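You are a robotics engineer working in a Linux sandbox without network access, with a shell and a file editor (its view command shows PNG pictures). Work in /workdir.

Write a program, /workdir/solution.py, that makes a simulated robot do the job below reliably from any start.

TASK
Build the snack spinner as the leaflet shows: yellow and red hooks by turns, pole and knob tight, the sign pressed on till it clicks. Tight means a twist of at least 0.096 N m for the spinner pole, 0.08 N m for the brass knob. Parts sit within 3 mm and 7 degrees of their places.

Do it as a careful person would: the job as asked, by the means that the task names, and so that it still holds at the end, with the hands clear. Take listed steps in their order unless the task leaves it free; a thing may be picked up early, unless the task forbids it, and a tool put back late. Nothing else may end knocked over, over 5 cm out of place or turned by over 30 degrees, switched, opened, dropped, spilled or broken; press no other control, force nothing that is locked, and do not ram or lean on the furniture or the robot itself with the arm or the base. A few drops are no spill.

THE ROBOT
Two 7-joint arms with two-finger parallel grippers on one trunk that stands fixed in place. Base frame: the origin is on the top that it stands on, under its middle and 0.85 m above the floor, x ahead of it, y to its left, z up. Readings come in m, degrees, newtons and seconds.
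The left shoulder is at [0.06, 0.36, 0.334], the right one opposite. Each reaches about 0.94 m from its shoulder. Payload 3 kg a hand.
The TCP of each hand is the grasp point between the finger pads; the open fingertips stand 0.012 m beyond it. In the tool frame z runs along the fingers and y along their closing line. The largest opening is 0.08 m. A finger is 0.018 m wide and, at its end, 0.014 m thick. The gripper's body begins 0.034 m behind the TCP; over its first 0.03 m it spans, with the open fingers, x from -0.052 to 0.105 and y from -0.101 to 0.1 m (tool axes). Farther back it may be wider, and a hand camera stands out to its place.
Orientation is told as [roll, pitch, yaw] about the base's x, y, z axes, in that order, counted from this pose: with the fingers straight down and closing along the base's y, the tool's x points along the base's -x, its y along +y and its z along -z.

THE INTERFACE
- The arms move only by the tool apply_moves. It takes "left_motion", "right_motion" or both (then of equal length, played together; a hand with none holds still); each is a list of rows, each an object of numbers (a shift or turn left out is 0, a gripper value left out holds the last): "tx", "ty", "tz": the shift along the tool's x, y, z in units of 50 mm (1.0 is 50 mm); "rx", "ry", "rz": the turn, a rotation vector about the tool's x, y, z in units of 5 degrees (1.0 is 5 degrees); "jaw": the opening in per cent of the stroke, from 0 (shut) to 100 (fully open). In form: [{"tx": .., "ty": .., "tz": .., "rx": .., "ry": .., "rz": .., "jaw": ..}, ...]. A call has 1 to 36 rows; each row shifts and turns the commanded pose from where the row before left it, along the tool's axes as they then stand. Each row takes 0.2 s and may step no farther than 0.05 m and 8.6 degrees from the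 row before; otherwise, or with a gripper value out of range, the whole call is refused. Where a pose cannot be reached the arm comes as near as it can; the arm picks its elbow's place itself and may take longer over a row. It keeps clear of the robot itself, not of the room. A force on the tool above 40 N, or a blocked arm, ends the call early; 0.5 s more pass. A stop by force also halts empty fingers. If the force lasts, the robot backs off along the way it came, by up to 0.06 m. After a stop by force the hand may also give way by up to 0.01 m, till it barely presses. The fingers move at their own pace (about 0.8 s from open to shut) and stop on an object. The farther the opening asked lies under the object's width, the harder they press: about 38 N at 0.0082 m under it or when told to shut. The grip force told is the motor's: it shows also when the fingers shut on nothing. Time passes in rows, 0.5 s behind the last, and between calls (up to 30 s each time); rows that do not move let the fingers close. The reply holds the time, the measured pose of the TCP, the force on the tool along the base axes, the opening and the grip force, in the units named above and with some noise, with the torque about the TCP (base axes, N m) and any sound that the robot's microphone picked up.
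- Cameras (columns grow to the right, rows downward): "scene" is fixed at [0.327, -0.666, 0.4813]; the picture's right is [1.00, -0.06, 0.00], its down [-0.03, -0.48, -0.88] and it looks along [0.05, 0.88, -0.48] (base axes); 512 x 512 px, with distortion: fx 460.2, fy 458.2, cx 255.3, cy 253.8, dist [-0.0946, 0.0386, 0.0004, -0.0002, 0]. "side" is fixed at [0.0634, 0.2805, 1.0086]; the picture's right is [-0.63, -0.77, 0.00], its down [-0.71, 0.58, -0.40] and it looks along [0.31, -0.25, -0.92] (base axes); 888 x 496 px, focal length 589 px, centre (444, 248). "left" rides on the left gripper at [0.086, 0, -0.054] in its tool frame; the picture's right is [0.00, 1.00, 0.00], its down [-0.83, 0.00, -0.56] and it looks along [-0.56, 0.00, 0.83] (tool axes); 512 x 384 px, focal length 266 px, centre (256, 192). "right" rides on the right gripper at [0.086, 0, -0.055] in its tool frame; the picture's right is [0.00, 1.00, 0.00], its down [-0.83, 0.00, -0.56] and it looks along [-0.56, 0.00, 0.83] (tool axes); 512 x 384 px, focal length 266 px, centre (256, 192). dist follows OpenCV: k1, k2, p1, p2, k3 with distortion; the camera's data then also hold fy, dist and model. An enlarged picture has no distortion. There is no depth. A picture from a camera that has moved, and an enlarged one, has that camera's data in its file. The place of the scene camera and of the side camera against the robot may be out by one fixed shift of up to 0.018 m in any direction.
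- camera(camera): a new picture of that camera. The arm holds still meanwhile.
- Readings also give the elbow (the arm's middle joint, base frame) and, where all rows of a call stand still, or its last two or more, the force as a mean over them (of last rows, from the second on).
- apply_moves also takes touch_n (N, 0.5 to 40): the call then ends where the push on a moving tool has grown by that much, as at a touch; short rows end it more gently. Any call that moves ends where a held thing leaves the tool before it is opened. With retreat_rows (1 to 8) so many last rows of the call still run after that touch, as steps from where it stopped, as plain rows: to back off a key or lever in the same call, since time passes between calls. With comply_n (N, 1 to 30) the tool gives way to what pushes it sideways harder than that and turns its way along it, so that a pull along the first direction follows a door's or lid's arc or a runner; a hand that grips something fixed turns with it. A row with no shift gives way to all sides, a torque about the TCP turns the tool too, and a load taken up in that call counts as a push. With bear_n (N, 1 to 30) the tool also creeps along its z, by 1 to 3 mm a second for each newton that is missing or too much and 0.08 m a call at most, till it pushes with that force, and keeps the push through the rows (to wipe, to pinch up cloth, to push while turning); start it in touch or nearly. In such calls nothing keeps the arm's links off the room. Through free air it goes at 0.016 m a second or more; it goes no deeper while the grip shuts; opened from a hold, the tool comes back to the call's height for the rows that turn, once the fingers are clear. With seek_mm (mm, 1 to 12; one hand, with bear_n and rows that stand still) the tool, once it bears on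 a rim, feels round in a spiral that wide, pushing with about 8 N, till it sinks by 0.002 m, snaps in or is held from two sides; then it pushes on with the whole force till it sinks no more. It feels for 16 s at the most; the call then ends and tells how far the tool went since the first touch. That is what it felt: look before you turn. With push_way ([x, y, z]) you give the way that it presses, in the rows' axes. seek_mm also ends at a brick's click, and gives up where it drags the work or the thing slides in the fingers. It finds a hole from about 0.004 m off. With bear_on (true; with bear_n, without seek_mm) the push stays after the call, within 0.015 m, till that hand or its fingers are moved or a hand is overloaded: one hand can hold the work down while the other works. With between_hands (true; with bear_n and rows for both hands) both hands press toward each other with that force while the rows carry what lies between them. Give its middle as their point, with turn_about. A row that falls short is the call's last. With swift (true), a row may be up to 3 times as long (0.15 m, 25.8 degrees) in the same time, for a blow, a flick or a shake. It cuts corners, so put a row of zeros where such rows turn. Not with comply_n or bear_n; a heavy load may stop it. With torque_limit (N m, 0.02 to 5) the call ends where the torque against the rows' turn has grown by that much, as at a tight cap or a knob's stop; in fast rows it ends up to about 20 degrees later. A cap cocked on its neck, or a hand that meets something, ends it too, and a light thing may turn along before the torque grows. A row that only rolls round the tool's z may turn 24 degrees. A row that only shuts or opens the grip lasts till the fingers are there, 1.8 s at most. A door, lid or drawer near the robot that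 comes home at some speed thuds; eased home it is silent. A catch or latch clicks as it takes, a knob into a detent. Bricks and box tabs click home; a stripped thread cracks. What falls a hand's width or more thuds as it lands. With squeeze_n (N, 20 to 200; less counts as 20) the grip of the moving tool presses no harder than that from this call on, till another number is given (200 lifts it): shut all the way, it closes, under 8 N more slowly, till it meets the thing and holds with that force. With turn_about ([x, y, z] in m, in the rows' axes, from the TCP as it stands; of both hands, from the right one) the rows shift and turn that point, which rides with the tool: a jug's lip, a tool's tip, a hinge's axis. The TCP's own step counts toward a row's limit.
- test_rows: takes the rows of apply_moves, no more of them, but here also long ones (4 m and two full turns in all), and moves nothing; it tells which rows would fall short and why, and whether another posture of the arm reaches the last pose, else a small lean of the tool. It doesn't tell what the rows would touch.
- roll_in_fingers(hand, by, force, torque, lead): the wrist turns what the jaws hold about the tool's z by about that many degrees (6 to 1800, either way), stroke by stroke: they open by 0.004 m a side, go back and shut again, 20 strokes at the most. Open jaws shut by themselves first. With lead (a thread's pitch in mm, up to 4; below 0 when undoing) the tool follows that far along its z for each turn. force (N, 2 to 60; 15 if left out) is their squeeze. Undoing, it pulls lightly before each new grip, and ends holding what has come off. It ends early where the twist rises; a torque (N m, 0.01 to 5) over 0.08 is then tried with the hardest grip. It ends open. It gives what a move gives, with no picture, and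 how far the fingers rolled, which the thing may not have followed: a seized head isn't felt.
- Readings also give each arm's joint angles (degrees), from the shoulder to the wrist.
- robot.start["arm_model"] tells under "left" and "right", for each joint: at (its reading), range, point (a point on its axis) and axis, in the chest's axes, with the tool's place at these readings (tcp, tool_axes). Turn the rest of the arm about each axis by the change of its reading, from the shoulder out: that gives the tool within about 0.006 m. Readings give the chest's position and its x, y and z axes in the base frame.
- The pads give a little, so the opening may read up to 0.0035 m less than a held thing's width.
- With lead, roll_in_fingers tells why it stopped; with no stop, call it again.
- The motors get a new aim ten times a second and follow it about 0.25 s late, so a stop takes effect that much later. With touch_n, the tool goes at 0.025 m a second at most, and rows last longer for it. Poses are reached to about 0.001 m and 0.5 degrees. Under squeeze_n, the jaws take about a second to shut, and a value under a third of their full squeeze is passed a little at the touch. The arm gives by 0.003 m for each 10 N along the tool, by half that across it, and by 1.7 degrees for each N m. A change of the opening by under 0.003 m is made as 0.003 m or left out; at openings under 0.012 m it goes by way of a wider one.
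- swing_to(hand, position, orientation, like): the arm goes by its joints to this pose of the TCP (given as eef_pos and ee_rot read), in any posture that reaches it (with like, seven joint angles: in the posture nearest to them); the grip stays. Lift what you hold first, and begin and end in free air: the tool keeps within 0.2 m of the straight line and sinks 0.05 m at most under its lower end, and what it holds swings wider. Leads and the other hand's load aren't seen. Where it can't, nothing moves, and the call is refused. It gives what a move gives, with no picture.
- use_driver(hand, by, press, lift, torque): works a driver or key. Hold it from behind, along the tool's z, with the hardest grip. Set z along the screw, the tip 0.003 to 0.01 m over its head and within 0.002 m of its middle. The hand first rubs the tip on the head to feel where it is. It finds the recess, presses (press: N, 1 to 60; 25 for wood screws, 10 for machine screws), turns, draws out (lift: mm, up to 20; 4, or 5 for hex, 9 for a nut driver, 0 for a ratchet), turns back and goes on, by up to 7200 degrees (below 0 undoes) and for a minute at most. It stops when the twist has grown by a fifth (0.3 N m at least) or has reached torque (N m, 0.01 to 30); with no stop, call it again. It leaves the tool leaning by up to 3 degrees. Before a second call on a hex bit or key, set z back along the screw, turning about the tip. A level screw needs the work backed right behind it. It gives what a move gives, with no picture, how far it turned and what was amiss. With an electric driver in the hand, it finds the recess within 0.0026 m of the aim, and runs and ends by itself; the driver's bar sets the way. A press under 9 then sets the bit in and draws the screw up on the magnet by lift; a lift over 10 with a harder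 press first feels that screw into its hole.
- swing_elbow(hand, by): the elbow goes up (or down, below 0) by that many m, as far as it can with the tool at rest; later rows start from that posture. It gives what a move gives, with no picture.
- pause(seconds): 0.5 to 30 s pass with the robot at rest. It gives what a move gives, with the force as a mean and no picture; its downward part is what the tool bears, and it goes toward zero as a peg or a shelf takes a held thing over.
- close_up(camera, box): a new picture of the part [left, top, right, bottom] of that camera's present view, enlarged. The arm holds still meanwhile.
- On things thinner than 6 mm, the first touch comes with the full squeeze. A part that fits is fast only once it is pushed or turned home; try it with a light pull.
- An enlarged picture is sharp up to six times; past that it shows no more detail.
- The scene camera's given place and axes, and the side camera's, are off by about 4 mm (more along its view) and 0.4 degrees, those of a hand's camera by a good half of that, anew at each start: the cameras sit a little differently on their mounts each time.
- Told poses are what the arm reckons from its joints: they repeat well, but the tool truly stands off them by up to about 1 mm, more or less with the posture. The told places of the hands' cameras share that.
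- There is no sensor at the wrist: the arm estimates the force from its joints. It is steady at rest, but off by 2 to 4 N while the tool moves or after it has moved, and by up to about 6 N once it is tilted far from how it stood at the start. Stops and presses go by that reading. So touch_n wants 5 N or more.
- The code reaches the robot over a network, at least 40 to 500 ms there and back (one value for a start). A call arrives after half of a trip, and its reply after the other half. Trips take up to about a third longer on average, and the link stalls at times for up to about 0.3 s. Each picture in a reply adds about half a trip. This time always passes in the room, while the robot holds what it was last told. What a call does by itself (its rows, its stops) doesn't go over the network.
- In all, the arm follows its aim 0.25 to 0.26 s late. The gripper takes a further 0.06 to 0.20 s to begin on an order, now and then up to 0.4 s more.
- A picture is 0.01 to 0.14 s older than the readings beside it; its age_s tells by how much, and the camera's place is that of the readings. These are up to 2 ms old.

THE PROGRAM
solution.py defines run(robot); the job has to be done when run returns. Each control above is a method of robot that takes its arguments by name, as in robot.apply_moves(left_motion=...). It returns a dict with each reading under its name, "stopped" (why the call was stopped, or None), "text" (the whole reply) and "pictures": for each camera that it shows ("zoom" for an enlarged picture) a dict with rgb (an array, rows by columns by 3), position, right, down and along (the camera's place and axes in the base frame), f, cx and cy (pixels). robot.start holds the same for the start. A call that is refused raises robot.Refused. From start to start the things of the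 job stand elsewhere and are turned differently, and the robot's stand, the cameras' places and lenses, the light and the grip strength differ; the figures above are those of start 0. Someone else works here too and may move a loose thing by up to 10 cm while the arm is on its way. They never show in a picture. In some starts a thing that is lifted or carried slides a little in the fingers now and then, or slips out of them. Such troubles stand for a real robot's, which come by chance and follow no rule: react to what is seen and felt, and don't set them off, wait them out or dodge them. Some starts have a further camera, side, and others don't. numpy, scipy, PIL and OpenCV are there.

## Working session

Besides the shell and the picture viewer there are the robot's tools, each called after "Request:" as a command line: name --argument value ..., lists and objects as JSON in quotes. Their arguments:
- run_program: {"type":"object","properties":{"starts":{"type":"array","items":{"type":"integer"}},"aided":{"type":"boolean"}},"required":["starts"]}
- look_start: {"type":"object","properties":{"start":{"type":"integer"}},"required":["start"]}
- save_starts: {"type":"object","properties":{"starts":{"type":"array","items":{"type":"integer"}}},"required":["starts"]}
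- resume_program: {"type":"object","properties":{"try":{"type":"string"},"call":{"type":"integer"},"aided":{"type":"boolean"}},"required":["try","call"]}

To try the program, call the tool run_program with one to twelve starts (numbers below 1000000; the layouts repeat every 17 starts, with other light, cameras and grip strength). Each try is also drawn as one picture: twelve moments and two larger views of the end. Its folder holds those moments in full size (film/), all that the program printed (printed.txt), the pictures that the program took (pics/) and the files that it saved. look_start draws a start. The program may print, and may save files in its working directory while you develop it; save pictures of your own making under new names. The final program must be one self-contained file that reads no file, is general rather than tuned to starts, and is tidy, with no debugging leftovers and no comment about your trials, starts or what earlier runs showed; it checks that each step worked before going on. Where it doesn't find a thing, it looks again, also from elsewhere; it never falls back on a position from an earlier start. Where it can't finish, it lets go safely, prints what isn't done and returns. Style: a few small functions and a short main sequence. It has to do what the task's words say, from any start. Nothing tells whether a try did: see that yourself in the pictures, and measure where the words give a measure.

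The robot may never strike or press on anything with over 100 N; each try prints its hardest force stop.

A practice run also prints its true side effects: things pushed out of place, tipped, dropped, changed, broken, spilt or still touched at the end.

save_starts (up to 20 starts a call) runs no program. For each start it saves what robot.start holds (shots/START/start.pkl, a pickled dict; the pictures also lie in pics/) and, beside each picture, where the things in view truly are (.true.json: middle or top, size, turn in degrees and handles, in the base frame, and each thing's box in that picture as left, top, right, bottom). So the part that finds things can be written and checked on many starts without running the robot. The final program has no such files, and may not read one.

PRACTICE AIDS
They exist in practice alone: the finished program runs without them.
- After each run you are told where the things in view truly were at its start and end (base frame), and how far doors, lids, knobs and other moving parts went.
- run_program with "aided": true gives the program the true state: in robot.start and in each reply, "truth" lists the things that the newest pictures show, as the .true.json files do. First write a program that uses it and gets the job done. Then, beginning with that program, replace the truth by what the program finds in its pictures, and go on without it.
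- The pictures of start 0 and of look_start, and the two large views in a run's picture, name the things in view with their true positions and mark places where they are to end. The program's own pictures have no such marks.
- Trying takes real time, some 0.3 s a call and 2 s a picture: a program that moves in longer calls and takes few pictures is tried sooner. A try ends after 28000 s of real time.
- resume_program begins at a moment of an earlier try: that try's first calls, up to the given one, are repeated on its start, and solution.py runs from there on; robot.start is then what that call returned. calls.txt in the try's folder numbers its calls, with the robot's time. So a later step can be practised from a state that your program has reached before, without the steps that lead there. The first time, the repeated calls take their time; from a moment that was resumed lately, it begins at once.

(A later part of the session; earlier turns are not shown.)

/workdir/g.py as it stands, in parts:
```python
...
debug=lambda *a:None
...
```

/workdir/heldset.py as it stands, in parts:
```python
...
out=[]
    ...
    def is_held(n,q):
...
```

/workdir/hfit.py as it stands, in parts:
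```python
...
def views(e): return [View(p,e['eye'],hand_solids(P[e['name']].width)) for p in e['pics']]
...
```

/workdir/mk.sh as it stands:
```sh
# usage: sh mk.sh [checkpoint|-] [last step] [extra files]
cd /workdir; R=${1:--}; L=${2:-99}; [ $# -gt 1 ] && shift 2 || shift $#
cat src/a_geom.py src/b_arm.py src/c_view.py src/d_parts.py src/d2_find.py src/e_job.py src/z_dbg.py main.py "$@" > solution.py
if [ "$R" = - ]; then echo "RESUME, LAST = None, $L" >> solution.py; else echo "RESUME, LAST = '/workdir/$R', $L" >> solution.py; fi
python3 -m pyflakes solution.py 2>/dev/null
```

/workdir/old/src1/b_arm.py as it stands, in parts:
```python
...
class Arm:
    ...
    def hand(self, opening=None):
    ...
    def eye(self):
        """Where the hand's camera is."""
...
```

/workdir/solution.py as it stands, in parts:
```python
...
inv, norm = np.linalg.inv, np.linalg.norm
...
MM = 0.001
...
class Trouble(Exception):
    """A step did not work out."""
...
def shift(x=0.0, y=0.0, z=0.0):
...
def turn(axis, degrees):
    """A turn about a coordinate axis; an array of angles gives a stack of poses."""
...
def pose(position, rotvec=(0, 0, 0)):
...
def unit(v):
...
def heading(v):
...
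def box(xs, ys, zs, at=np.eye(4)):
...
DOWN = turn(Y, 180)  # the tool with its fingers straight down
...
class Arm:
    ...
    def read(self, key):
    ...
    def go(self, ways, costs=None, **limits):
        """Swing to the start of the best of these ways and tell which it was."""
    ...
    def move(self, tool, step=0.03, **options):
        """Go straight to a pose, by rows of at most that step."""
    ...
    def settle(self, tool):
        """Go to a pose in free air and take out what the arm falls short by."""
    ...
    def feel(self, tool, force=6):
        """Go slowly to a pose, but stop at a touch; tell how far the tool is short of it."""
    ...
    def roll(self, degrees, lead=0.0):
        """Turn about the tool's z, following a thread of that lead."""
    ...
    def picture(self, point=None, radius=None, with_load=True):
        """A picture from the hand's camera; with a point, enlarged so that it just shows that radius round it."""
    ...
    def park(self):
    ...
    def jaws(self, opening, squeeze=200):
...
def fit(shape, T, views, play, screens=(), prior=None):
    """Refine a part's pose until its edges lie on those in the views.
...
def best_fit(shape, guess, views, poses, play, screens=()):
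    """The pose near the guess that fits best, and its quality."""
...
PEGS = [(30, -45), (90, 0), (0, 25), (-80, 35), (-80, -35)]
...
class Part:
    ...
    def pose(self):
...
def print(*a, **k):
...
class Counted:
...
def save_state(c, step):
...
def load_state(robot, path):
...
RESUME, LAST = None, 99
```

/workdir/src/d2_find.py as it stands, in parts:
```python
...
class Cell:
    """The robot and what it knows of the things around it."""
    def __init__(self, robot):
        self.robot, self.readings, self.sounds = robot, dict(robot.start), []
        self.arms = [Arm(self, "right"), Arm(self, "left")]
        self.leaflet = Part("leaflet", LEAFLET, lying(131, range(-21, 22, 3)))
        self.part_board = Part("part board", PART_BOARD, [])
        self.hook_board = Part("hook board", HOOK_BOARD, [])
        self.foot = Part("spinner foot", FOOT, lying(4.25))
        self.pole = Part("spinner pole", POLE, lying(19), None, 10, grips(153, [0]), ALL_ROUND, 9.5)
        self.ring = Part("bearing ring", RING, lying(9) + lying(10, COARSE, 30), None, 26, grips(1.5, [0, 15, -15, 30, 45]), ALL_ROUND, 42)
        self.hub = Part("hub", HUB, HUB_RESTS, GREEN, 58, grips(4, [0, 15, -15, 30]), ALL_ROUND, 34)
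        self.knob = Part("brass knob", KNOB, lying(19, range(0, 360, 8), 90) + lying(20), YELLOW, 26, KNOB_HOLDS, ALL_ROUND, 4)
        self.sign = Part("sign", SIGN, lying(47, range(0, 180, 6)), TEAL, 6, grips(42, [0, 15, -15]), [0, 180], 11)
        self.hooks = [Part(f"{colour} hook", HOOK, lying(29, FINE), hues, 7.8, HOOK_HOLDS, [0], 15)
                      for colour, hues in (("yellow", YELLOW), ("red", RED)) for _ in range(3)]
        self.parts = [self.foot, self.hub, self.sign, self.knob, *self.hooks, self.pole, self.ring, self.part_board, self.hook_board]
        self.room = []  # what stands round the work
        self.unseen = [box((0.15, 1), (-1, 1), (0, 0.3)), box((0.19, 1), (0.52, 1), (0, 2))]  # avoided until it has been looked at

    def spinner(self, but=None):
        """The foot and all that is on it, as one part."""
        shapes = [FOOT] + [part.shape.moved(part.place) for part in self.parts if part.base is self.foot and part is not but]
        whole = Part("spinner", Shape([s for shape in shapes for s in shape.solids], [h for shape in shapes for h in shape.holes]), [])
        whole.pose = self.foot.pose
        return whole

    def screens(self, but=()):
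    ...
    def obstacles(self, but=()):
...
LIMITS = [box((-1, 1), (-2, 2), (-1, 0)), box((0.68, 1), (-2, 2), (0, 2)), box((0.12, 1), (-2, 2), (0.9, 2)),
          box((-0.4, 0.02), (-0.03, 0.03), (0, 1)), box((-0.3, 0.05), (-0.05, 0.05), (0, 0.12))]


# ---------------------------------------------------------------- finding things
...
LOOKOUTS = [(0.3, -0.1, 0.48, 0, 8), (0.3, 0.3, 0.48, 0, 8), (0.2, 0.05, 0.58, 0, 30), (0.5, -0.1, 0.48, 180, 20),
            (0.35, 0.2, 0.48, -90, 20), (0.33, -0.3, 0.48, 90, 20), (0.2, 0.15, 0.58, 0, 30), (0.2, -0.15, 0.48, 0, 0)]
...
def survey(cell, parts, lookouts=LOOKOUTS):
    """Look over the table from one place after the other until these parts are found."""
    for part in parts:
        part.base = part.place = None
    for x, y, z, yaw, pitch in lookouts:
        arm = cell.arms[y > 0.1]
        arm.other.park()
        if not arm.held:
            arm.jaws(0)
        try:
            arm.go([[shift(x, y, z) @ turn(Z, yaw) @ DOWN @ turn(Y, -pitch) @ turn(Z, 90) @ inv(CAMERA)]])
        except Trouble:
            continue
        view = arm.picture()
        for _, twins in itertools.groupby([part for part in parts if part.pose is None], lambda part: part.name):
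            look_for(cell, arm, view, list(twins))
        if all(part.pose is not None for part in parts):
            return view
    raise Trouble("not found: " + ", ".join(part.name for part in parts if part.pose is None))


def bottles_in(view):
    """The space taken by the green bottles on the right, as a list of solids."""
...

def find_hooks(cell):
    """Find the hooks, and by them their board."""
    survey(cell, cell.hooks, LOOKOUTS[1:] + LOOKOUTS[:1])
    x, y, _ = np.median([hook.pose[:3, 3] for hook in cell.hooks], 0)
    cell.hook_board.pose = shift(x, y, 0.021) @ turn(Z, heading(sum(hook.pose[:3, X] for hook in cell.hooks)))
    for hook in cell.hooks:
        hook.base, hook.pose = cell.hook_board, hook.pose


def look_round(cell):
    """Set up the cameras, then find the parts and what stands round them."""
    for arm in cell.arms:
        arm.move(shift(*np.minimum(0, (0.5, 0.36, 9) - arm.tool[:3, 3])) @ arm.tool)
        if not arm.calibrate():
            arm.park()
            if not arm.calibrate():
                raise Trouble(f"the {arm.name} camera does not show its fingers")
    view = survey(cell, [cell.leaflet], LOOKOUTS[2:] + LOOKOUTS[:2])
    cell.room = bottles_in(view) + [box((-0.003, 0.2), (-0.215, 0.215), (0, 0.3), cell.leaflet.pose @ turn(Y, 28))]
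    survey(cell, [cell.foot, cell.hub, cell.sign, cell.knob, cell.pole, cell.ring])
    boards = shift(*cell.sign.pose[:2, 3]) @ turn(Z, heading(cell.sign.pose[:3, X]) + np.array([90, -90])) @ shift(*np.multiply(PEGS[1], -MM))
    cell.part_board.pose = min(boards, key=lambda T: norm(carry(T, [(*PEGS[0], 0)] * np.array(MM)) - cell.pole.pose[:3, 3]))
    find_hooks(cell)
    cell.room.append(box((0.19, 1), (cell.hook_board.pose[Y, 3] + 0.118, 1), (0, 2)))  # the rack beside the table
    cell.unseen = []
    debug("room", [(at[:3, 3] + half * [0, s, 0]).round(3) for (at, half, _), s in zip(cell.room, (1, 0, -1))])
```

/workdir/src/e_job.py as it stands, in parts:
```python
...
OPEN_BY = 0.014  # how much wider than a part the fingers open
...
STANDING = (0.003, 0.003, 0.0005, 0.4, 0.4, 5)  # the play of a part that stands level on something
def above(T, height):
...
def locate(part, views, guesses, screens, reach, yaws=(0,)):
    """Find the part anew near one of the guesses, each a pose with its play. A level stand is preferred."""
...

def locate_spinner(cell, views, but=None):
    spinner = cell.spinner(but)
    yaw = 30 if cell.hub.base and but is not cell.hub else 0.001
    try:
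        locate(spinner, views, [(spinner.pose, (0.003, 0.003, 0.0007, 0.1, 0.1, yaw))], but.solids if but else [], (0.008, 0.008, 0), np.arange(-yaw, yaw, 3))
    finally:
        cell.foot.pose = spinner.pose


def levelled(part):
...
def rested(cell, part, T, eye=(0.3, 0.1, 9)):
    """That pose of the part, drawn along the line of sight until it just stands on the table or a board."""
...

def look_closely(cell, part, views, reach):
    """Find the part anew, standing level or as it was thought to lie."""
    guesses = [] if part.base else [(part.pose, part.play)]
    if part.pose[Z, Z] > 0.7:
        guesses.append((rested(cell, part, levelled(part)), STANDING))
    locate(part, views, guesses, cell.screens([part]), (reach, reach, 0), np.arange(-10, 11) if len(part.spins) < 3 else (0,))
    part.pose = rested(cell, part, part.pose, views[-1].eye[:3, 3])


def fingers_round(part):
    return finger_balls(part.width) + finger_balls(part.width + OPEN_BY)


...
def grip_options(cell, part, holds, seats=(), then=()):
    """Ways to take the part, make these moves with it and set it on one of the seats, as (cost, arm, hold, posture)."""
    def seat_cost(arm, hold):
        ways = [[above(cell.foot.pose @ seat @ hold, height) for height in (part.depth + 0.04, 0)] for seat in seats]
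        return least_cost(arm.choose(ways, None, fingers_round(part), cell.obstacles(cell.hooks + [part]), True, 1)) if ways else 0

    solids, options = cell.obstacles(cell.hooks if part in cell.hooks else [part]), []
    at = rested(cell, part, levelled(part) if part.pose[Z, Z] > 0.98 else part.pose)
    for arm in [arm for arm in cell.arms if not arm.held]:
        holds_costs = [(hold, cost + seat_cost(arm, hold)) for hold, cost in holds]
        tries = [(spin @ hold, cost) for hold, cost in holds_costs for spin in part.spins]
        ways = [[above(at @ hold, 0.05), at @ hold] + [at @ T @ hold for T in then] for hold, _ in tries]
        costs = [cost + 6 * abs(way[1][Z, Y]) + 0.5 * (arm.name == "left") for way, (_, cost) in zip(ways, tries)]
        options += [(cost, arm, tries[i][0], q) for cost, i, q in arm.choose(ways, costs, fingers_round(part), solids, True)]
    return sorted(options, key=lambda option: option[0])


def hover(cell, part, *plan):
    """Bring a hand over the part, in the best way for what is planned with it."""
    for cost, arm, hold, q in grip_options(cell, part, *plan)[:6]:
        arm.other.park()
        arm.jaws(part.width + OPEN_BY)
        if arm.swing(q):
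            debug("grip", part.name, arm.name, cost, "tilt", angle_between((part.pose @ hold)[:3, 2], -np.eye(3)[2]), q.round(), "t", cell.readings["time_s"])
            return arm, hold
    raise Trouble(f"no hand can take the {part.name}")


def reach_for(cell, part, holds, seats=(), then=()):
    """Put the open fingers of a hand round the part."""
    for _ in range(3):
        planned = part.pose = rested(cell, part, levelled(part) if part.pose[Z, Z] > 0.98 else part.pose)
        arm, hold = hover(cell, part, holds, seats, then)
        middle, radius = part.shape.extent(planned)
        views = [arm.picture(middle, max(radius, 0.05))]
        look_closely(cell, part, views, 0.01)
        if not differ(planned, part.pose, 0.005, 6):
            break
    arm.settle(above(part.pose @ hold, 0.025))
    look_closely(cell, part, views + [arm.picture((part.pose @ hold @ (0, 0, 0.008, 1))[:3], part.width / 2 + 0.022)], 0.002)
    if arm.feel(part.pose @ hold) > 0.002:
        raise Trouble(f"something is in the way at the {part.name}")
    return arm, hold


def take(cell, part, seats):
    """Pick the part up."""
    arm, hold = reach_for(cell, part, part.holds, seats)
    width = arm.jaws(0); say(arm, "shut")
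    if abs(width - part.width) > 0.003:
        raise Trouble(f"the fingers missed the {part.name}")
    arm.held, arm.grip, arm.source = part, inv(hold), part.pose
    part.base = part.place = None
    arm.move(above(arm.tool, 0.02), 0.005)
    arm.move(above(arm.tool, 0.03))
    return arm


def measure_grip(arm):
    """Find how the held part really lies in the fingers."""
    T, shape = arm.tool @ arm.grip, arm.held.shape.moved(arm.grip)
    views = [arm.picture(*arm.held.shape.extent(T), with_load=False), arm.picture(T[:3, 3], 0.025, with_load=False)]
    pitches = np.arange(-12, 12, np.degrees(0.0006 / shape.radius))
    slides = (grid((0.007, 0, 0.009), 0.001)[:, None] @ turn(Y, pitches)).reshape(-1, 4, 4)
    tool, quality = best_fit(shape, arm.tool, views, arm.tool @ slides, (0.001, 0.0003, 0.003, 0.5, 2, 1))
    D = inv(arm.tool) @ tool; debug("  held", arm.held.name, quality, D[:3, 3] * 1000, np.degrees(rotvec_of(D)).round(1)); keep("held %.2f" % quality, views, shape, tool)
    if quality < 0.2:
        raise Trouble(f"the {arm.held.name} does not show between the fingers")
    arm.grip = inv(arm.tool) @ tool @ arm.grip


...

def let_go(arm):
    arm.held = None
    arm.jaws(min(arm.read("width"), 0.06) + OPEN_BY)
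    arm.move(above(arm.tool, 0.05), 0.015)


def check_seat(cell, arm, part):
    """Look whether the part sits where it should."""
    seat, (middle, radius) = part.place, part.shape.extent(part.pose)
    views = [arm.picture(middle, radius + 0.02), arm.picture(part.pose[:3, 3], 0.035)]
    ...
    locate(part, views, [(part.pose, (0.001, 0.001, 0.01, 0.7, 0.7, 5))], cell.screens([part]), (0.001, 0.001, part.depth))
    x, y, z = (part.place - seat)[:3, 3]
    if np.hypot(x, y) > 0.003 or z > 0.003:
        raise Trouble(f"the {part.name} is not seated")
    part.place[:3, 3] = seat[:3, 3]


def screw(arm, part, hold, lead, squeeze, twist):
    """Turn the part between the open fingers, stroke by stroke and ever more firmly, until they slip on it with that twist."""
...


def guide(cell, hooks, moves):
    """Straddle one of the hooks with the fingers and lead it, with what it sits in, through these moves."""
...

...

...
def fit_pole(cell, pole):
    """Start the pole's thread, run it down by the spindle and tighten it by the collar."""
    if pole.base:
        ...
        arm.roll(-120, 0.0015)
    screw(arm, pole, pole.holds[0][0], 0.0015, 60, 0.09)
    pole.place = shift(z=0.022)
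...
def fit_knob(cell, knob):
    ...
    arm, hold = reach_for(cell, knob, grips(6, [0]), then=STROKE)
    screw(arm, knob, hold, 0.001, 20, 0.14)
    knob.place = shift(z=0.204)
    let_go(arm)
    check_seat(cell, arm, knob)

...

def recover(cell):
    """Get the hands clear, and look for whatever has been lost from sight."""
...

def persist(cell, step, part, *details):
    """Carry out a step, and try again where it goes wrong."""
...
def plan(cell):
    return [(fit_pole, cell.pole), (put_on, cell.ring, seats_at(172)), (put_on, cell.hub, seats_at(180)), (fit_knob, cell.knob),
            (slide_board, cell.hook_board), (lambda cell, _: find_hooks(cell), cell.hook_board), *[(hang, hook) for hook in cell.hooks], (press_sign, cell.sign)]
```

View /tmp/m.png

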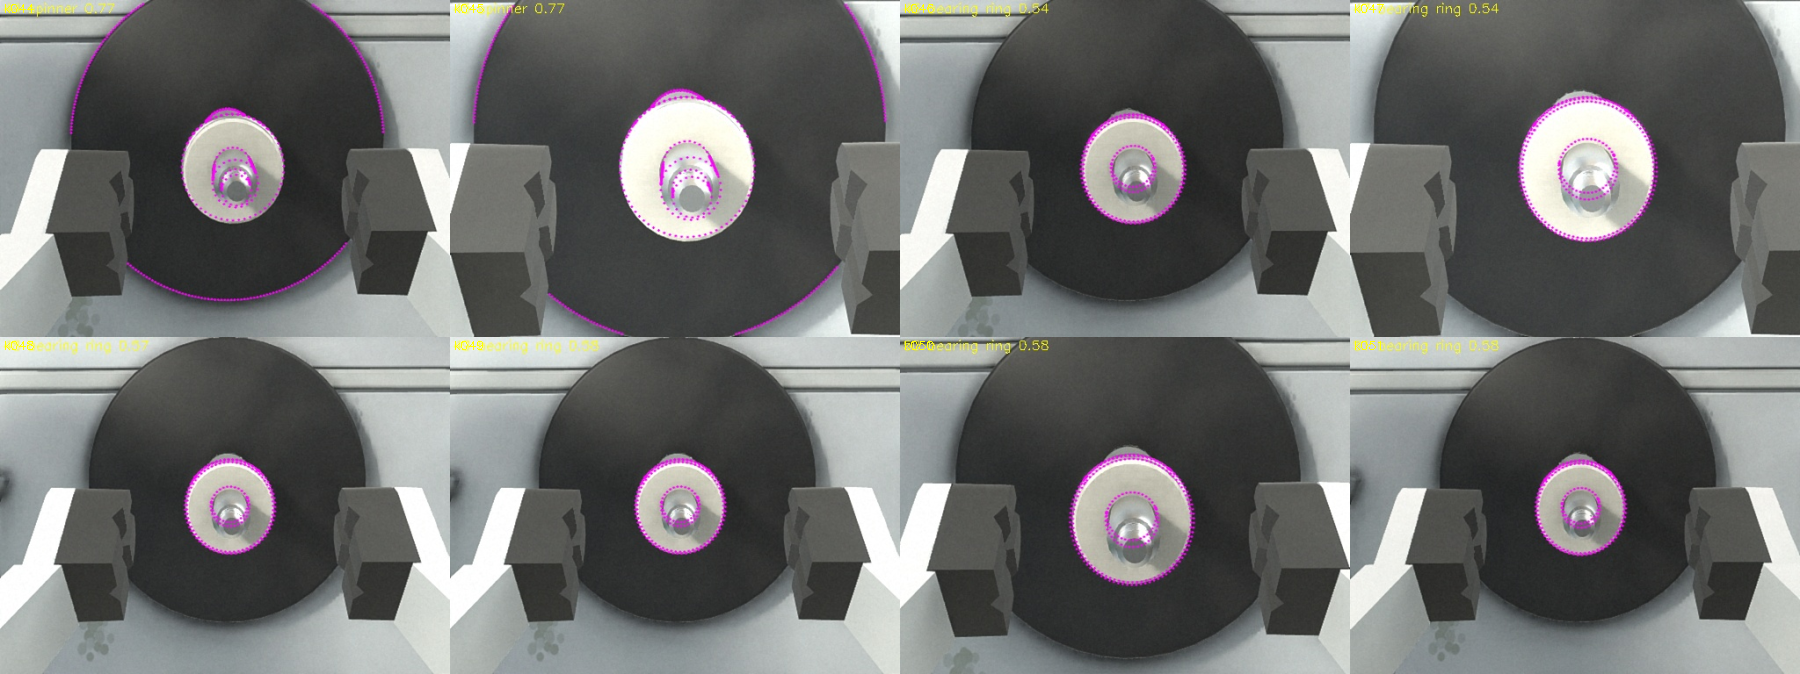

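```bash
cd /workdir && cp -r src old/src_053 && python3 - <<'EOF'
p='src/e_job.py'; s=open(p).read()
def sub(a,b,count=1):
    global s
    assert a in s, a
    s=s.replace(a,b,count)
def cut(a,b,new):
    global s
    i=s.index(a); j=s.index(b,i); s=s[:i]+new+s[j:]
sub('''def locate_spinner(cell, views, but=None):
    spinner = cell.spinner(but)
    yaw = 30 if cell.hub.base and but is not cell.hub else 0.001
''','''def locate_spinner(cell, views, but=None, yaw=30):
    spinner = cell.spinner(but)
    if not cell.hub.base or but is cell.hub:
        yaw = 0.001
''')
cut('def look_closely','def fingers_round','''def likely_pose(cell, part):
    """The part's pose, with a slight tilt and a small error of height taken out."""
    return rested(cell, part, levelled(part) if part.pose[Z, Z] > 0.98 else part.pose)


def look_closely(cell, part, views, reach):
    """Find the part anew, standing level or as it was thought to lie."""
    guesses = [] if part.base else [(part.pose, part.play)]
    if part.pose[Z, Z] > 0.7:
        guesses.append((rested(cell, part, levelled(part)), STANDING))
    locate(part, views, guesses, cell.screens([part]), (reach, reach, 0), np.arange(-10, 11) if len(part.spins) < 3 else (0,))
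    part.pose = rested(cell, part, part.pose, views[-1].eye[:3, 3])


''')
sub('''    solids, options = cell.obstacles(cell.hooks if part in cell.hooks else [part]), []
    at = rested(cell, part, levelled(part) if part.pose[Z, Z] > 0.98 else part.pose)
''','''    moving = [part] + [hook for hook in cell.hooks if len(then) and part in cell.hooks and hook.base is part.base]
    at, solids, options = likely_pose(cell, part), cell.obstacles(moving), []
''')
sub("planned = part.pose = rested(cell, part, levelled(part) if part.pose[Z, Z] > 0.98 else part.pose)","planned = part.pose = likely_pose(cell, part)")
sub('''    if abs(width - part.width) > 0.003:
        raise''','''    if abs(width - part.width) > 0.003:
        arm.jaws(part.width + OPEN_BY)
        raise''')
sub('''    tool, quality = best_fit(shape, arm.tool, views, arm.tool @ slides, (0.001, 0.0003, 0.003, 0.5, 2, 1))
    D = inv(arm.tool) @ tool; debug("  held", arm.held.name, quality,''','''    firm = fit(shape, arm.tool, views, (0.0003, 0.0003, 0.0005, 0.5, 0.8, 1))
    slid = best_fit(shape, arm.tool, views, arm.tool @ slides, (0.002, 0.0003, 0.003, 0.5, 3, 1))
    tool, quality = slid if slid[1] > firm[1] + 0.1 else firm
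    D = inv(arm.tool) @ tool; debug("  held", arm.held.name, quality, "%.2f/%.2f" % (firm[1], slid[1]),''')
sub('''    x, y, z = (part.place - seat)[:3, 3]
    if np.hypot(x, y) > 0.003 or z > 0.003:
''','''    away, sight = (part.pose - cell.foot.pose @ seat)[:3, 3], unit((part.pose - views[0].eye)[:3, 3])
    if norm(np.cross(away, sight)) > 0.002 and max(norm(away[:2]), away[Z]) > 0.003:
''')
cut("    screw(arm, pole, pole.holds[0][0], 0.0015, 60, 0.09)","    let_go(arm)\n    check_seat(cell, arm, pole)","""    screw(arm, pole, pole.holds[0][0], 0.0015, 60, 0.12)
    pole.place = shift(z=0.022)
""")
sub('"""Start the pole\'s thread, run it down by the spindle and tighten it by the collar."""','"""Set the pole on the foot\'s stud, start its thread before letting go, and screw it down."""')
cut("def recover(","def persist(",'''def clear_hands(cell):
    for arm in cell.arms:
        if arm.tool[Z, 3] < 0.33:
            if arm.held:
                arm.move(above(arm.tool, 0.05), 0.015)
            else:
                let_go(arm)


def recover(cell):
    """Get the hands clear and, if anything has been lost from sight, look round again."""
    clear_hands(cell)
    if any(part.place is None and not cell.is_held(part) for part in cell.parts):
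        foot_lost = cell.foot.pose is None
        cell.unseen = UNSEEN[:1]
        if foot_lost:
            arm = survey(cell, [cell.foot])
            locate_spinner(cell, [arm.picture(above(cell.foot.pose, 0.12)[:3, 3], 0.14)], yaw=180)
        find_parts(cell)
        find_hooks(cell)
        cell.unseen = []


def put_back(cell, arm):
    """Set the held part down where it was taken."""
    place = arm.source @ inv(arm.grip)
    arm.go([[above(place, 0.05)]])
    arm.feel(above(place, -0.002))
    let_go(arm)


def withdraw(cell):
    """End with both hands empty and clear of the work."""
    clear_hands(cell)
    for arm in cell.arms:
        if arm.held:
            put_back(cell, arm)
        arm.park()


''')
open(p,'w').write(s)

p='src/d2_find.py'; s=open(p).read()
sub("        self.unseen = [box((0.15, 1), (-1, 1), (0, 0.3)), box((0.19, 1), (0.52, 1), (0, 2))]  # avoided until it has been looked at\n","        self.unseen = UNSEEN  # avoided until it has been looked at\n")
sub('''    def spinner(self, but=None):''','''    def is_held(self, part):
        return any(arm.held is part for arm in self.arms)

    def loose(self, parts):
        """Those of the parts that are neither on the spinner nor in a hand."""
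        return [part for part in parts if part.base is not self.foot and not self.is_held(part)]

    def spinner(self, but=None):''')
sub('''box((-0.3, 0.05), (-0.05, 0.05), (0, 0.12))]
''','''box((-0.3, 0.05), (-0.05, 0.05), (0, 0.12))]
UNSEEN = [box((0.15, 1), (-1, 1), (0, 0.3)), box((0.19, 1), (0.52, 1), (0, 2))]  # the room over the table, and beside it
''')
sub('''until these parts are found."""
    for part in parts:
        part.base = part.place = None
''','''until these parts are found; give the arm that looked last."""
    for part in parts:
        part.base = part.place = None
''')
sub("            return view\n    raise","            return arm\n    raise")
cut("def find_hooks(","def look_round(",'''def find_parts(cell):
    """Find the loose parts, and by the sign on its peg their board."""
    parts = cell.loose([cell.hub, cell.sign, cell.knob, cell.pole, cell.ring])
    if parts:
        survey(cell, parts)
    if cell.sign in parts and cell.sign.pose[Z, Z] > 0.98:
        boards = shift(*cell.sign.pose[:2, 3]) @ turn(Z, heading(cell.sign.pose[:3, X]) + np.array([90, -90])) @ shift(PEGS[1][X] * -MM)
        near = cell.pole if cell.part_board.pose is None else cell.part_board
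        cell.part_board.pose = min(boards, key=lambda T: norm((T - near.pose)[:2, 3]))


def find_hooks(cell):
    """Find the loose hooks, and by them their board."""
    hooks = cell.loose(cell.hooks)
    if hooks:
        survey(cell, hooks, LOOKOUTS[1:] + LOOKOUTS[:1])
        x, y, _ = np.median([hook.pose[:3, 3] for hook in hooks], 0)
        cell.hook_board.pose = shift(x, y, 0.021) @ turn(Z, heading(sum(hook.pose[:3, X] for hook in hooks)))
    for hook in hooks:
        hook.base, hook.pose = cell.hook_board, hook.pose


''')
cut("    view = survey(cell, [cell.leaflet]","    find_hooks(cell)\n    cell.room.append",'''    arm = survey(cell, [cell.leaflet], LOOKOUTS[2:] + LOOKOUTS[:2])
    cell.room = bottles_in(arm.picture()) + [box((-0.003, 0.2), (-0.215, 0.215), (0, 0.3), cell.leaflet.pose @ turn(Y, 28))]
    survey(cell, [cell.foot])
    find_parts(cell)
''')
open(p,'w').write(s)
EOF
cat > main.py <<'EOF'


def run(robot):
    if RESUME:
        cell, first = load_state(robot, RESUME)
    else:
        cell, first = Cell(Counted(robot)), 0
        look_round(cell)
    try:
        for k, step in enumerate(plan(cell)):
            if first <= k < LAST:
                save_state(cell, k)
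                persist(cell, *step)
        save_state(cell, min(k + 1, LAST))
        print("DONE")
    except Trouble as trouble:
        print("FAILED", trouble)
    withdraw(cell)
EOF
sed -i "s/r'  held (.\*?) (\[\\\\d.\]+) \\\\\[/r'  held (.*?) ([\\\\d.]+) (?:[\\\\d.\/]+ )?\\\\[/" rep.py heldset.py; grep -n "held (" rep.py heldset.py; sh mk.sh; python3 -c "import ast;ast.parse(open('solution.py').read())"; cat g.py
```

```text
rep.py:9:        m=re.match(r'  held (.*?) ([\d.]+) (?:[\d./]+ )?\[(.*?)\] \[(.*?)\]',l)
heldset.py:25:        m=re.match(r'  held (.*?) ([\d.]+) (?:[\d./]+ )?\[(.*?)\] \[(.*?)\]',l)
exec(open('off.py').read())
import os
debug=lambda *a:None
def load(n):
    d=glob.glob(f'runs/04[78]_start{n+34}')[0]
    c,_=load_state(None,d+'/ck0.pkl'); return c
def truthof(n,name):
    ts=[t for t in things(n) if t['name']==NAMES.get(name,name)]
    return ts
def snap(c,n):
    out=[]
    for p in (c.ring,c.hub,c.knob,c.pole,c.sign):
        ts=truthof(n,p.name); R=rested(c,p,(0.3,0.1,9))
        if not ts: p.pose=R; continue
        e=carry(R,[p.shape.middle])[0]-ts[0]['centre']; out.append('%s %s t%d/%d'%(p.name[-4:],(e*1000).round().astype(int),angle_between(R[:3,2],np.eye(3)[2]),ts[0].get('tilt',0)))
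        p.pose=R
    t=truthof(n,'sign')[0]; B=shift(*t['centre'][:2])@turn(Z,t['yaw']+90)@shift(-0.09); D=inv(B)@c.part_board.pose
    out.append('board %s %.1f'%((D[:2,3]*1000).round(1),heading(D[:3,0])))
    return out
if __name__=='__main__':
  for n in eval(sys.argv[1]):
    c=load(n); print(n,*snap(c,n))
    for a in c.arms: c.readings[a.name+'_joint angles']=PARKED
    res=[]
    for p,seats,then in ((c.pole,seats_at(26.5),()),(c.ring,seats_at(172),()),(c.hub,seats_at(180),()),(c.knob,seats_at(209.5),()),(c.sign,seats_at(233,range(0,360,60)),())):
        t0=time.time(); o=grip_options(c,p,p.holds,seats)
        res.append('%s:%s(%.0fs)'%(p.name[-4:],' '.join('%s%.1f@%d'%(a.name[0],k,angle_between((p.pose@h)[:3,2],-np.eye(3)[2])) for k,a,h,q in o[:1]+[x for x in o if x[1] is not o[0][1]][:1]),time.time()-t0))
        p.base,p.place=c.foot,seats[0] if p is not c.pole else shift(z=0.022)
    print('    ',' | '.join(res),flush=True)
```

```bash
cd /workdir && python3 - <<'EOF'
p='src/e_job.py'; s=open(p).read()
def sub(a,b,count=1):
    global s
    assert a in s, a
    s=s.replace(a,b,count)
def cut(a,b,new):
    global s
    i=s.index(a); j=s.index(b,i); s=s[:i]+new+s[j:]
cut('def screw(','def guide(','''def screw(arm, part, hold, lead, strokes, squeeze, twist):
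    """Run the part down by that many strokes, then go on ever more firmly until the fingers slip on it with that twist."""
    start, twists = shift(*(part.pose @ hold)[:3, 3]) @ turn(Z, heading(-arm.tool[:3, X])) @ DOWN, []
    for extra in range(1 - strokes, 15):
        arm.settle(start)
        arm.jaws(0, squeeze + 5 * max(0, extra))
        arm.roll(120, lead)
        loaded = arm.read("torque")[Z]
        arm.jaws(part.width + 0.008)
        twists.append(loaded - arm.read("torque")[Z])
        if extra >= 2 and min(twists[-3:]) > 0.04 and np.mean(twists[-3:]) > twist:
            debug("  twists", np.array(twists), arm.cell.sounds)
            return let_go(arm)
        arm.roll(-120, lead)
    raise Trouble(f"the {part.name} does not get tight")


''')
sub('''0.0015, 60, 0.12)
    pole.place = shift(z=0.022)
    let_go(arm)
''','''lead=0.0015, strokes=8, squeeze=60, twist=0.12)
    pole.place = shift(z=0.022)
''')
sub('''0.001, 20, 0.14)
    knob.place = shift(z=0.204)
    let_go(arm)
''','''lead=0.001, strokes=18, squeeze=20, twist=0.14)
    knob.place = shift(z=0.204)
''')
open(p,'w').write(s)
EOF
sh mk.sh; python3 -c "import ast;ast.parse(open('solution.py').read())"
```

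```text
(no output)
```

Request:
run_program --starts '[63,64,65,66,67,68]'

```text
start 63: the program ran to its end; ended at 1170 s after 881 calls; force stops 1, the hardest at 40 N; side effects: none; picture: runs/054_start63/film.png
truly, at the start (base frame, m): spinner foot middle [0.37, 0.094, 0.018], turned -23.0 degrees; bearing ring middle [0.248, -0.051, 0.004], turned 32.0 degrees; spinner hub middle [0.348, -0.11, 0.021], turned 22.0 degrees; yellow hook middle [0.265, 0.36, 0.023], turned -95.0 degrees; yellow hook middle [0.305, 0.357, 0.023], turned -95.0 degrees; red hook middle [0.344, 0.354, 0.023], turned -95.0 degrees; red hook middle [0.384, 0.35, 0.023], turned -95.0 degrees; yellow hook middle [0.424, 0.347, 0.023], turned -95.0 degrees; red hook middle [0.464, 0.344, 0.023], turned -95.0 degrees; spinner pole middle [0.366, -0.222, 0.106], turned -98.0 degrees; brass knob middle [0.289, -0.207, 0.023], turned 50.0 degrees; snack sign middle [0.431, -0.185, 0.042], turned -98.0 degrees; spinner leaflet middle [0.63, 0.058, 0.133], turned -88.0 degrees; crown cap middle [0.49, -0.343, 0.273], turned -52.0 degrees; hook board middle [0.364, 0.348, 0.011], turned -95.0 degrees; crown cap middle [0.392, -0.351, 0.273], turned -76.0 degrees
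truly, at the end (base frame, m): spinner foot middle [0.366, 0.078, 0.018], turned -106.0 degrees; bearing ring middle [0.366, 0.078, 0.176], turned -19.0 degrees; spinner hub middle [0.366, 0.078, 0.191], turned -21.0 degrees; yellow hook middle [0.265, 0.36, 0.023], turned -95.0 degrees; yellow hook middle [0.305, 0.357, 0.023], turned -95.0 degrees; red hook middle [0.344, 0.354, 0.023], turned -95.0 degrees; red hook middle [0.384, 0.35, 0.023], turned -95.0 degrees; yellow hook middle [0.424, 0.347, 0.023], turned -95.0 degrees; red hook middle [0.464, 0.344, 0.023], turned -95.0 degrees; spinner pole middle [0.366, 0.078, 0.118], turned -179.0 degrees; brass knob middle [0.366, 0.078, 0.224], turned 145.0 degrees; snack sign middle [0.431, -0.185, 0.042], turned -98.0 degrees; crown cap middle [0.392, -0.351, 0.273], turned -76.0 degrees; crown cap middle [0.49, -0.343, 0.273], turned -52.0 degrees; crown cap middle [0.513, -0.463, 0.273], turned -112.0 degrees
truly, parts that move: ring pull turns from 0 (shut) to 85 (open) degrees: -0 at the start, -0 to -0 on the way, -0 at the end; right curtain slides from 0 (shut) to 806 (open) mm: 644.6 at the start, 644.6 to 644.6 on the way, 644.6 at the end
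brass knob: the brass knob does not get tight
brass knob: the right hand was stopped: stopped in row 9 (right hand): the held thing left the tool; the commanded pose is now the measured one
brass knob: the brass knob is not where it was
brass knob: not found: brass knob
brass knob: not found: brass knob
FAILED gave up at the brass knob

start 64: the program ran to its end; ended at 1627 s after 936 calls; force stops 0; side effects: none; picture: runs/054_start64/film.png
truly, at the start (base frame, m): spinner foot middle [0.354, 0.152, 0.018], turned 176.0 degrees; bearing ring middle [0.484, -0.209, 0.004], turned 55.0 degrees; spinner hub middle [0.377, -0.067, 0.021], turned 171.0 degrees; yellow hook middle [0.245, 0.354, 0.023], turned -90.0 degrees; yellow hook middle [0.285, 0.354, 0.023], turned -90.0 degrees; red hook middle [0.325, 0.354, 0.023], turned -90.0 degrees; red hook middle [0.365, 0.354, 0.023], turned -90.0 degrees; yellow hook middle [0.405, 0.354, 0.023], turned -90.0 degrees; red hook middle [0.445, 0.354, 0.023], turned -90.0 degrees; spinner pole middle [0.375, -0.185, 0.106], turned -90.0 degrees; brass knob middle [0.155, -0.126, 0.013], turned -2.0 degrees; snack sign middle [0.435, -0.14, 0.042], turned -90.0 degrees; spinner leaflet middle [0.626, 0.029, 0.133], turned -91.0 degrees; hook board middle [0.345, 0.35, 0.011], turned -90.0 degrees; right curtain middle [0.176, 0.723, 0.359], slid to 0.6446 (shut 0.0, open 0.806); bean packet middle [0.18, 0.59, 0.06], turned -90.0 degrees
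truly, at the end (base frame, m): spinner foot middle [0.351, 0.151, 0.018], turned 143.0 degrees; bearing ring middle [0.351, 0.151, 0.176], turned 158.0 degrees; spinner hub middle [0.352, 0.151, 0.191], turned -166.0 degrees; yellow hook middle [0.332, 0.083, 0.202], turned -106.0 degrees; yellow hook middle [0.303, 0.202, 0.202], turned 134.0 degrees; red hook middle [0.4, 0.1, 0.202], turned -46.0 degrees; red hook middle [0.371, 0.218, 0.202], turned 74.0 degrees; yellow hook middle [0.42, 0.168, 0.202], turned 14.0 degrees; red hook middle [0.284, 0.134, 0.202], turned -166.0 degrees; spinner pole middle [0.351, 0.151, 0.118], turned -64.0 degrees; brass knob middle [0.351, 0.151, 0.224], turned 45.0 degrees; snack sign middle [0.351, 0.151, 0.266], turned -46.0 degrees; crown cap middle [0.392, -0.351, 0.273], turned -76.0 degrees; crown cap middle [0.49, -0.343, 0.273], turned -52.0 degrees; crown cap middle [0.513, -0.463, 0.273], turned -112.0 degrees
truly, parts that move: right curtain slides from 0 (shut) to 806 (open) mm: 644.6 at the start, 644.6 to 644.6 on the way, 644.6 at the end; ring pull turns from 0 (shut) to 85 (open) degrees: -0 at the start, -0 to -0 on the way, -0 at the end
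DONE

start 65: the program ran to its end; ended at 1402 s after 879 calls; force stops 0; side effects: none; picture: runs/054_start65/film.png
truly, at the start (base frame, m): spinner foot middle [0.301, 0.099, 0.018], turned 58.0 degrees; bearing ring middle [0.217, -0.138, 0.014], turned -66.0 degrees; spinner hub middle [0.365, -0.168, 0.021], turned 15.0 degrees; yellow hook middle [0.245, 0.354, 0.023], turned -90.0 degrees; yellow hook middle [0.285, 0.354, 0.023], turned -90.0 degrees; red hook middle [0.325, 0.354, 0.023], turned -90.0 degrees; red hook middle [0.365, 0.354, 0.023], turned -90.0 degrees; yellow hook middle [0.405, 0.354, 0.023], turned -90.0 degrees; red hook middle [0.445, 0.354, 0.023], turned -90.0 degrees; spinner pole middle [0.365, -0.229, 0.106], turned -86.0 degrees; brass knob middle [0.213, -0.2, 0.023], turned -131.0 degrees; snack sign middle [0.422, -0.18, 0.042], turned -86.0 degrees; spinner leaflet middle [0.593, 0.127, 0.133], turned -92.0 degrees; crown cap middle [0.49, -0.343, 0.273], turned -52.0 degrees; hook board middle [0.345, 0.35, 0.011], turned -90.0 degrees; right curtain middle [0.176, 0.723, 0.359], slid to 0.6446 (shut 0.0, open 0.806)
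truly, at the end (base frame, m): spinner foot middle [0.3, 0.097, 0.018], turned 55.0 degrees; spinner hub middle [0.301, 0.097, 0.191], turned -28.0 degrees; yellow hook middle [0.239, 0.13, 0.202], turned 152.0 degrees; yellow hook middle [0.36, 0.134, 0.202], turned 32.0 degrees; red hook middle [0.241, 0.06, 0.202], turned -148.0 degrees; red hook middle [0.299, 0.167, 0.202], turned 92.0 degrees; yellow hook middle [0.303, 0.027, 0.202], turned -88.0 degrees; red hook middle [0.362, 0.064, 0.202], turned -28.0 degrees; spinner pole middle [0.3, 0.097, 0.118], turned 75.0 degrees; brass knob middle [0.3, 0.097, 0.224], turned -99.0 degrees; snack sign middle [0.3, 0.097, 0.266], turned -88.0 degrees; crown cap middle [0.392, -0.351, 0.273], turned -76.0 degrees; crown cap middle [0.421, -0.485, 0.273], turned -98.0 degrees; crown cap middle [0.49, -0.343, 0.273], turned -52.0 degrees; crown cap middle [0.513, -0.463, 0.273], turned -112.0 degrees
truly, parts that move: right curtain slides from 0 (shut) to 806 (open) mm: 644.6 at the start, 644.6 to 644.6 on the way, 644.6 at the end; ring pull turns from 0 (shut) to 85 (open) degrees: -0 at the start, -0 to -0 on the way, -0 at the end
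DONE

start 66: the program ran to its end; ended at 2007 s after 1202 calls; force stops 0; side effects: spinner hook6 on the floor; picture: runs/054_start66/film.png
truly, at the start (base frame, m): spinner foot middle [0.301, 0.13, 0.018], turned -178.0 degrees; bearing ring middle [0.464, -0.165, 0.01], turned -122.0 degrees; spinner hub middle [0.357, -0.055, 0.017], turned -41.0 degrees; yellow hook middle [0.258, 0.363, 0.023], turned -92.0 degrees; yellow hook middle [0.298, 0.361, 0.023], turned -92.0 degrees; red hook middle [0.338, 0.36, 0.023], turned -92.0 degrees; red hook middle [0.378, 0.359, 0.023], turned -92.0 degrees; yellow hook middle [0.418, 0.357, 0.023], turned -92.0 degrees; red hook middle [0.458, 0.356, 0.023], turned -92.0 degrees; spinner pole middle [0.361, -0.192, 0.106], turned -93.0 degrees; brass knob middle [0.163, -0.01, 0.013], turned -44.0 degrees; snack sign middle [0.424, -0.15, 0.042], turned -93.0 degrees; spinner leaflet middle [0.627, 0.13, 0.133], turned -86.0 degrees; right curtain middle [0.176, 0.723, 0.359], slid to 0.6446 (shut 0.0, open 0.806); hook board middle [0.358, 0.355, 0.011], turned -92.0 degrees; bean packet middle [0.18, 0.59, 0.06], turned -90.0 degrees
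truly, at the end (base frame, m): spinner foot middle [0.3, 0.132, 0.018], turned 50.0 degrees; bearing ring middle [0.3, 0.132, 0.176], turned -17.0 degrees; spinner hub middle [0.299, 0.132, 0.191], turned -90.0 degrees; yellow hook middle [0.384, 0.204, 0.037], turned -8.0 degrees; yellow hook middle [0.395, 0.244, 0.034], turned -7.0 degrees; red hook middle [0.405, 0.281, 0.032], turned -8.0 degrees; red hook middle [0.415, 0.318, 0.029], turned -9.0 degrees; yellow hook middle [0.349, 0.012, 0.004], turned -174.0 degrees; red hook middle [0.244, 0.779, -0.846], turned -164.0 degrees; spinner pole middle [0.3, 0.132, 0.118], turned -41.0 degrees; brass knob middle [0.3, 0.132, 0.224], turned 15.0 degrees; snack sign middle [0.423, -0.15, 0.042], turned -93.0 degrees; crown cap middle [0.392, -0.351, 0.273], turned -76.0 degrees; crown cap middle [0.49, -0.343, 0.273], turned -52.0 degrees; crown cap middle [0.513, -0.463, 0.273], turned -112.0 degrees
truly, parts that move: right curtain slides from 0 (shut) to 806 (open) mm: 644.6 at the start, 644.6 to 644.6 on the way, 644.6 at the end; ring pull turns from 0 (shut) to 85 (open) degrees: -0 at the start, -0 to -0 on the way, -0 at the end
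hub: the hub is not where it was
yellow hook: the yellow hook slipped out of the fingers
yellow hook: not found: yellow hook, red hook
yellow hook: not found: red hook
yellow hook: not found: red hook
yellow hook: not found: yellow hook, red hook
FAILED gave up at the yellow hook

start 67: the program ran to its end; ended at 1068 s after 798 calls; force stops 0; side effects: none; picture: runs/054_start67/film.png
truly, at the start (base frame, m): spinner foot middle [0.254, 0.105, 0.018], turned 8.0 degrees; bearing ring middle [0.223, -0.149, 0.014], turned 147.0 degrees; spinner hub middle [0.307, -0.098, 0.021], turned 14.0 degrees; yellow hook middle [0.245, 0.356, 0.023], turned -93.0 degrees; yellow hook middle [0.285, 0.354, 0.023], turned -93.0 degrees; red hook middle [0.325, 0.351, 0.023], turned -93.0 degrees; red hook middle [0.365, 0.349, 0.023], turned -93.0 degrees; yellow hook middle [0.405, 0.346, 0.023], turned -93.0 degrees; red hook middle [0.445, 0.344, 0.023], turned -93.0 degrees; spinner pole middle [0.362, -0.205, 0.106], turned -89.0 degrees; brass knob middle [0.287, -0.203, 0.023], turned -110.0 degrees; snack sign middle [0.421, -0.16, 0.042], turned -89.0 degrees; spinner leaflet middle [0.613, 0.071, 0.133], turned -83.0 degrees; hook board middle [0.345, 0.346, 0.011], turned -93.0 degrees; crown cap middle [0.49, -0.343, 0.273], turned -52.0 degrees; right curtain middle [0.176, 0.723, 0.359], slid to 0.6446 (shut 0.0, open 0.806)
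truly, at the end (base frame, m): spinner foot middle [0.246, 0.101, 0.018], turned -2.0 degrees; spinner hub middle [0.246, 0.102, 0.191], turned 44.0 degrees; yellow hook middle [0.179, 0.12, 0.202], turned 164.0 degrees; yellow hook middle [0.296, 0.151, 0.202], turned 45.0 degrees; red hook middle [0.346, 0.355, 0.023], turned -96.0 degrees; red hook middle [0.386, 0.351, 0.023], turned -96.0 degrees; yellow hook middle [0.264, 0.034, 0.202], turned -76.0 degrees; red hook middle [0.314, 0.083, 0.202], turned -16.0 degrees; spinner pole middle [0.246, 0.101, 0.118], turned 81.0 degrees; brass knob middle [0.246, 0.101, 0.224], turned 5.0 degrees; snack sign middle [0.421, -0.16, 0.042], turned -89.0 degrees; crown cap middle [0.392, -0.351, 0.273], turned -76.0 degrees; crown cap middle [0.421, -0.485, 0.273], turned -98.0 degrees; crown cap middle [0.49, -0.343, 0.273], turned -52.0 degrees; crown cap middle [0.513, -0.463, 0.273], turned -112.0 degrees
truly, parts that move: right curtain slides from 0 (shut) to 806 (open) mm: 644.6 at the start, 644.6 to 644.6 on the way, 644.6 at the end; ring pull turns from 0 (shut) to 85 (open) degrees: -0 at the start, -0 to -0 on the way, -0 at the end
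red hook: the left arm finds no way to where it is needed
red hook: the left arm finds no way to where it is needed
red hook: the left arm finds no way to where it is needed
red hook: the left arm finds no way to where it is needed
red hook: the left arm finds no way to where it is needed
FAILED gave up at the red hook

start 68: the program ran to its end; ended at 1395 s after 931 calls; force stops 0; side effects: none; picture: runs/054_start68/film.png
truly, at the start (base frame, m): spinner foot middle [0.313, 0.119, 0.018], turned -63.0 degrees; bearing ring middle [0.206, -0.225, 0.004], turned 179.0 degrees; spinner hub middle [0.375, -0.047, 0.019], turned -82.0 degrees; yellow hook middle [0.245, 0.354, 0.023], turned -90.0 degrees; yellow hook middle [0.285, 0.354, 0.023], turned -90.0 degrees; red hook middle [0.325, 0.354, 0.023], turned -90.0 degrees; red hook middle [0.365, 0.354, 0.023], turned -90.0 degrees; yellow hook middle [0.405, 0.354, 0.023], turned -90.0 degrees; red hook middle [0.445, 0.354, 0.023], turned -90.0 degrees; spinner pole middle [0.392, -0.176, 0.106], turned -88.0 degrees; brass knob middle [0.23, 0.065, 0.013], turned 87.0 degrees; snack sign middle [0.45, -0.128, 0.042], turned -88.0 degrees; spinner leaflet middle [0.613, 0.038, 0.133], turned -94.0 degrees; right curtain middle [0.175, 0.723, 0.359], slid to 0.6446 (shut 0.0, open 0.806); hook board middle [0.345, 0.35, 0.011], turned -90.0 degrees; crown cap middle [0.49, -0.343, 0.273], turned -52.0 degrees
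truly, at the end (base frame, m): spinner foot middle [0.313, 0.118, 0.018], turned -64.0 degrees; bearing ring middle [0.313, 0.119, 0.176], turned 90.0 degrees; spinner hub middle [0.313, 0.118, 0.191], turned -152.0 degrees; yellow hook middle [0.316, 0.188, 0.202], turned 88.0 degrees; yellow hook middle [0.252, 0.085, 0.202], turned -152.0 degrees; red hook middle [0.375, 0.151, 0.202], turned 28.0 degrees; red hook middle [0.311, 0.048, 0.202], turned -92.0 degrees; yellow hook middle [0.373, 0.081, 0.202], turned -32.0 degrees; red hook middle [0.254, 0.155, 0.202], turned 148.0 degrees; spinner pole middle [0.313, 0.118, 0.118], turned -31.0 degrees; brass knob middle [0.313, 0.118, 0.224], turned 159.0 degrees; snack sign middle [0.313, 0.118, 0.266], turned -91.0 degrees; crown cap middle [0.392, -0.351, 0.273], turned -76.0 degrees; crown cap middle [0.421, -0.485, 0.273], turned -98.0 degrees; crown cap middle [0.49, -0.343, 0.273], turned -52.0 degrees; crown cap middle [0.513, -0.463, 0.273], turned -112.0 degrees
truly, parts that move: right curtain slides from 0 (shut) to 806 (open) mm: 644.6 at the start, 644.6 to 644.6 on the way, 644.6 at the end; ring pull turns from 0 (shut) to 85 (open) degrees: -0 at the start, -0 to -0 on the way, -0 at the end
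DONE
```

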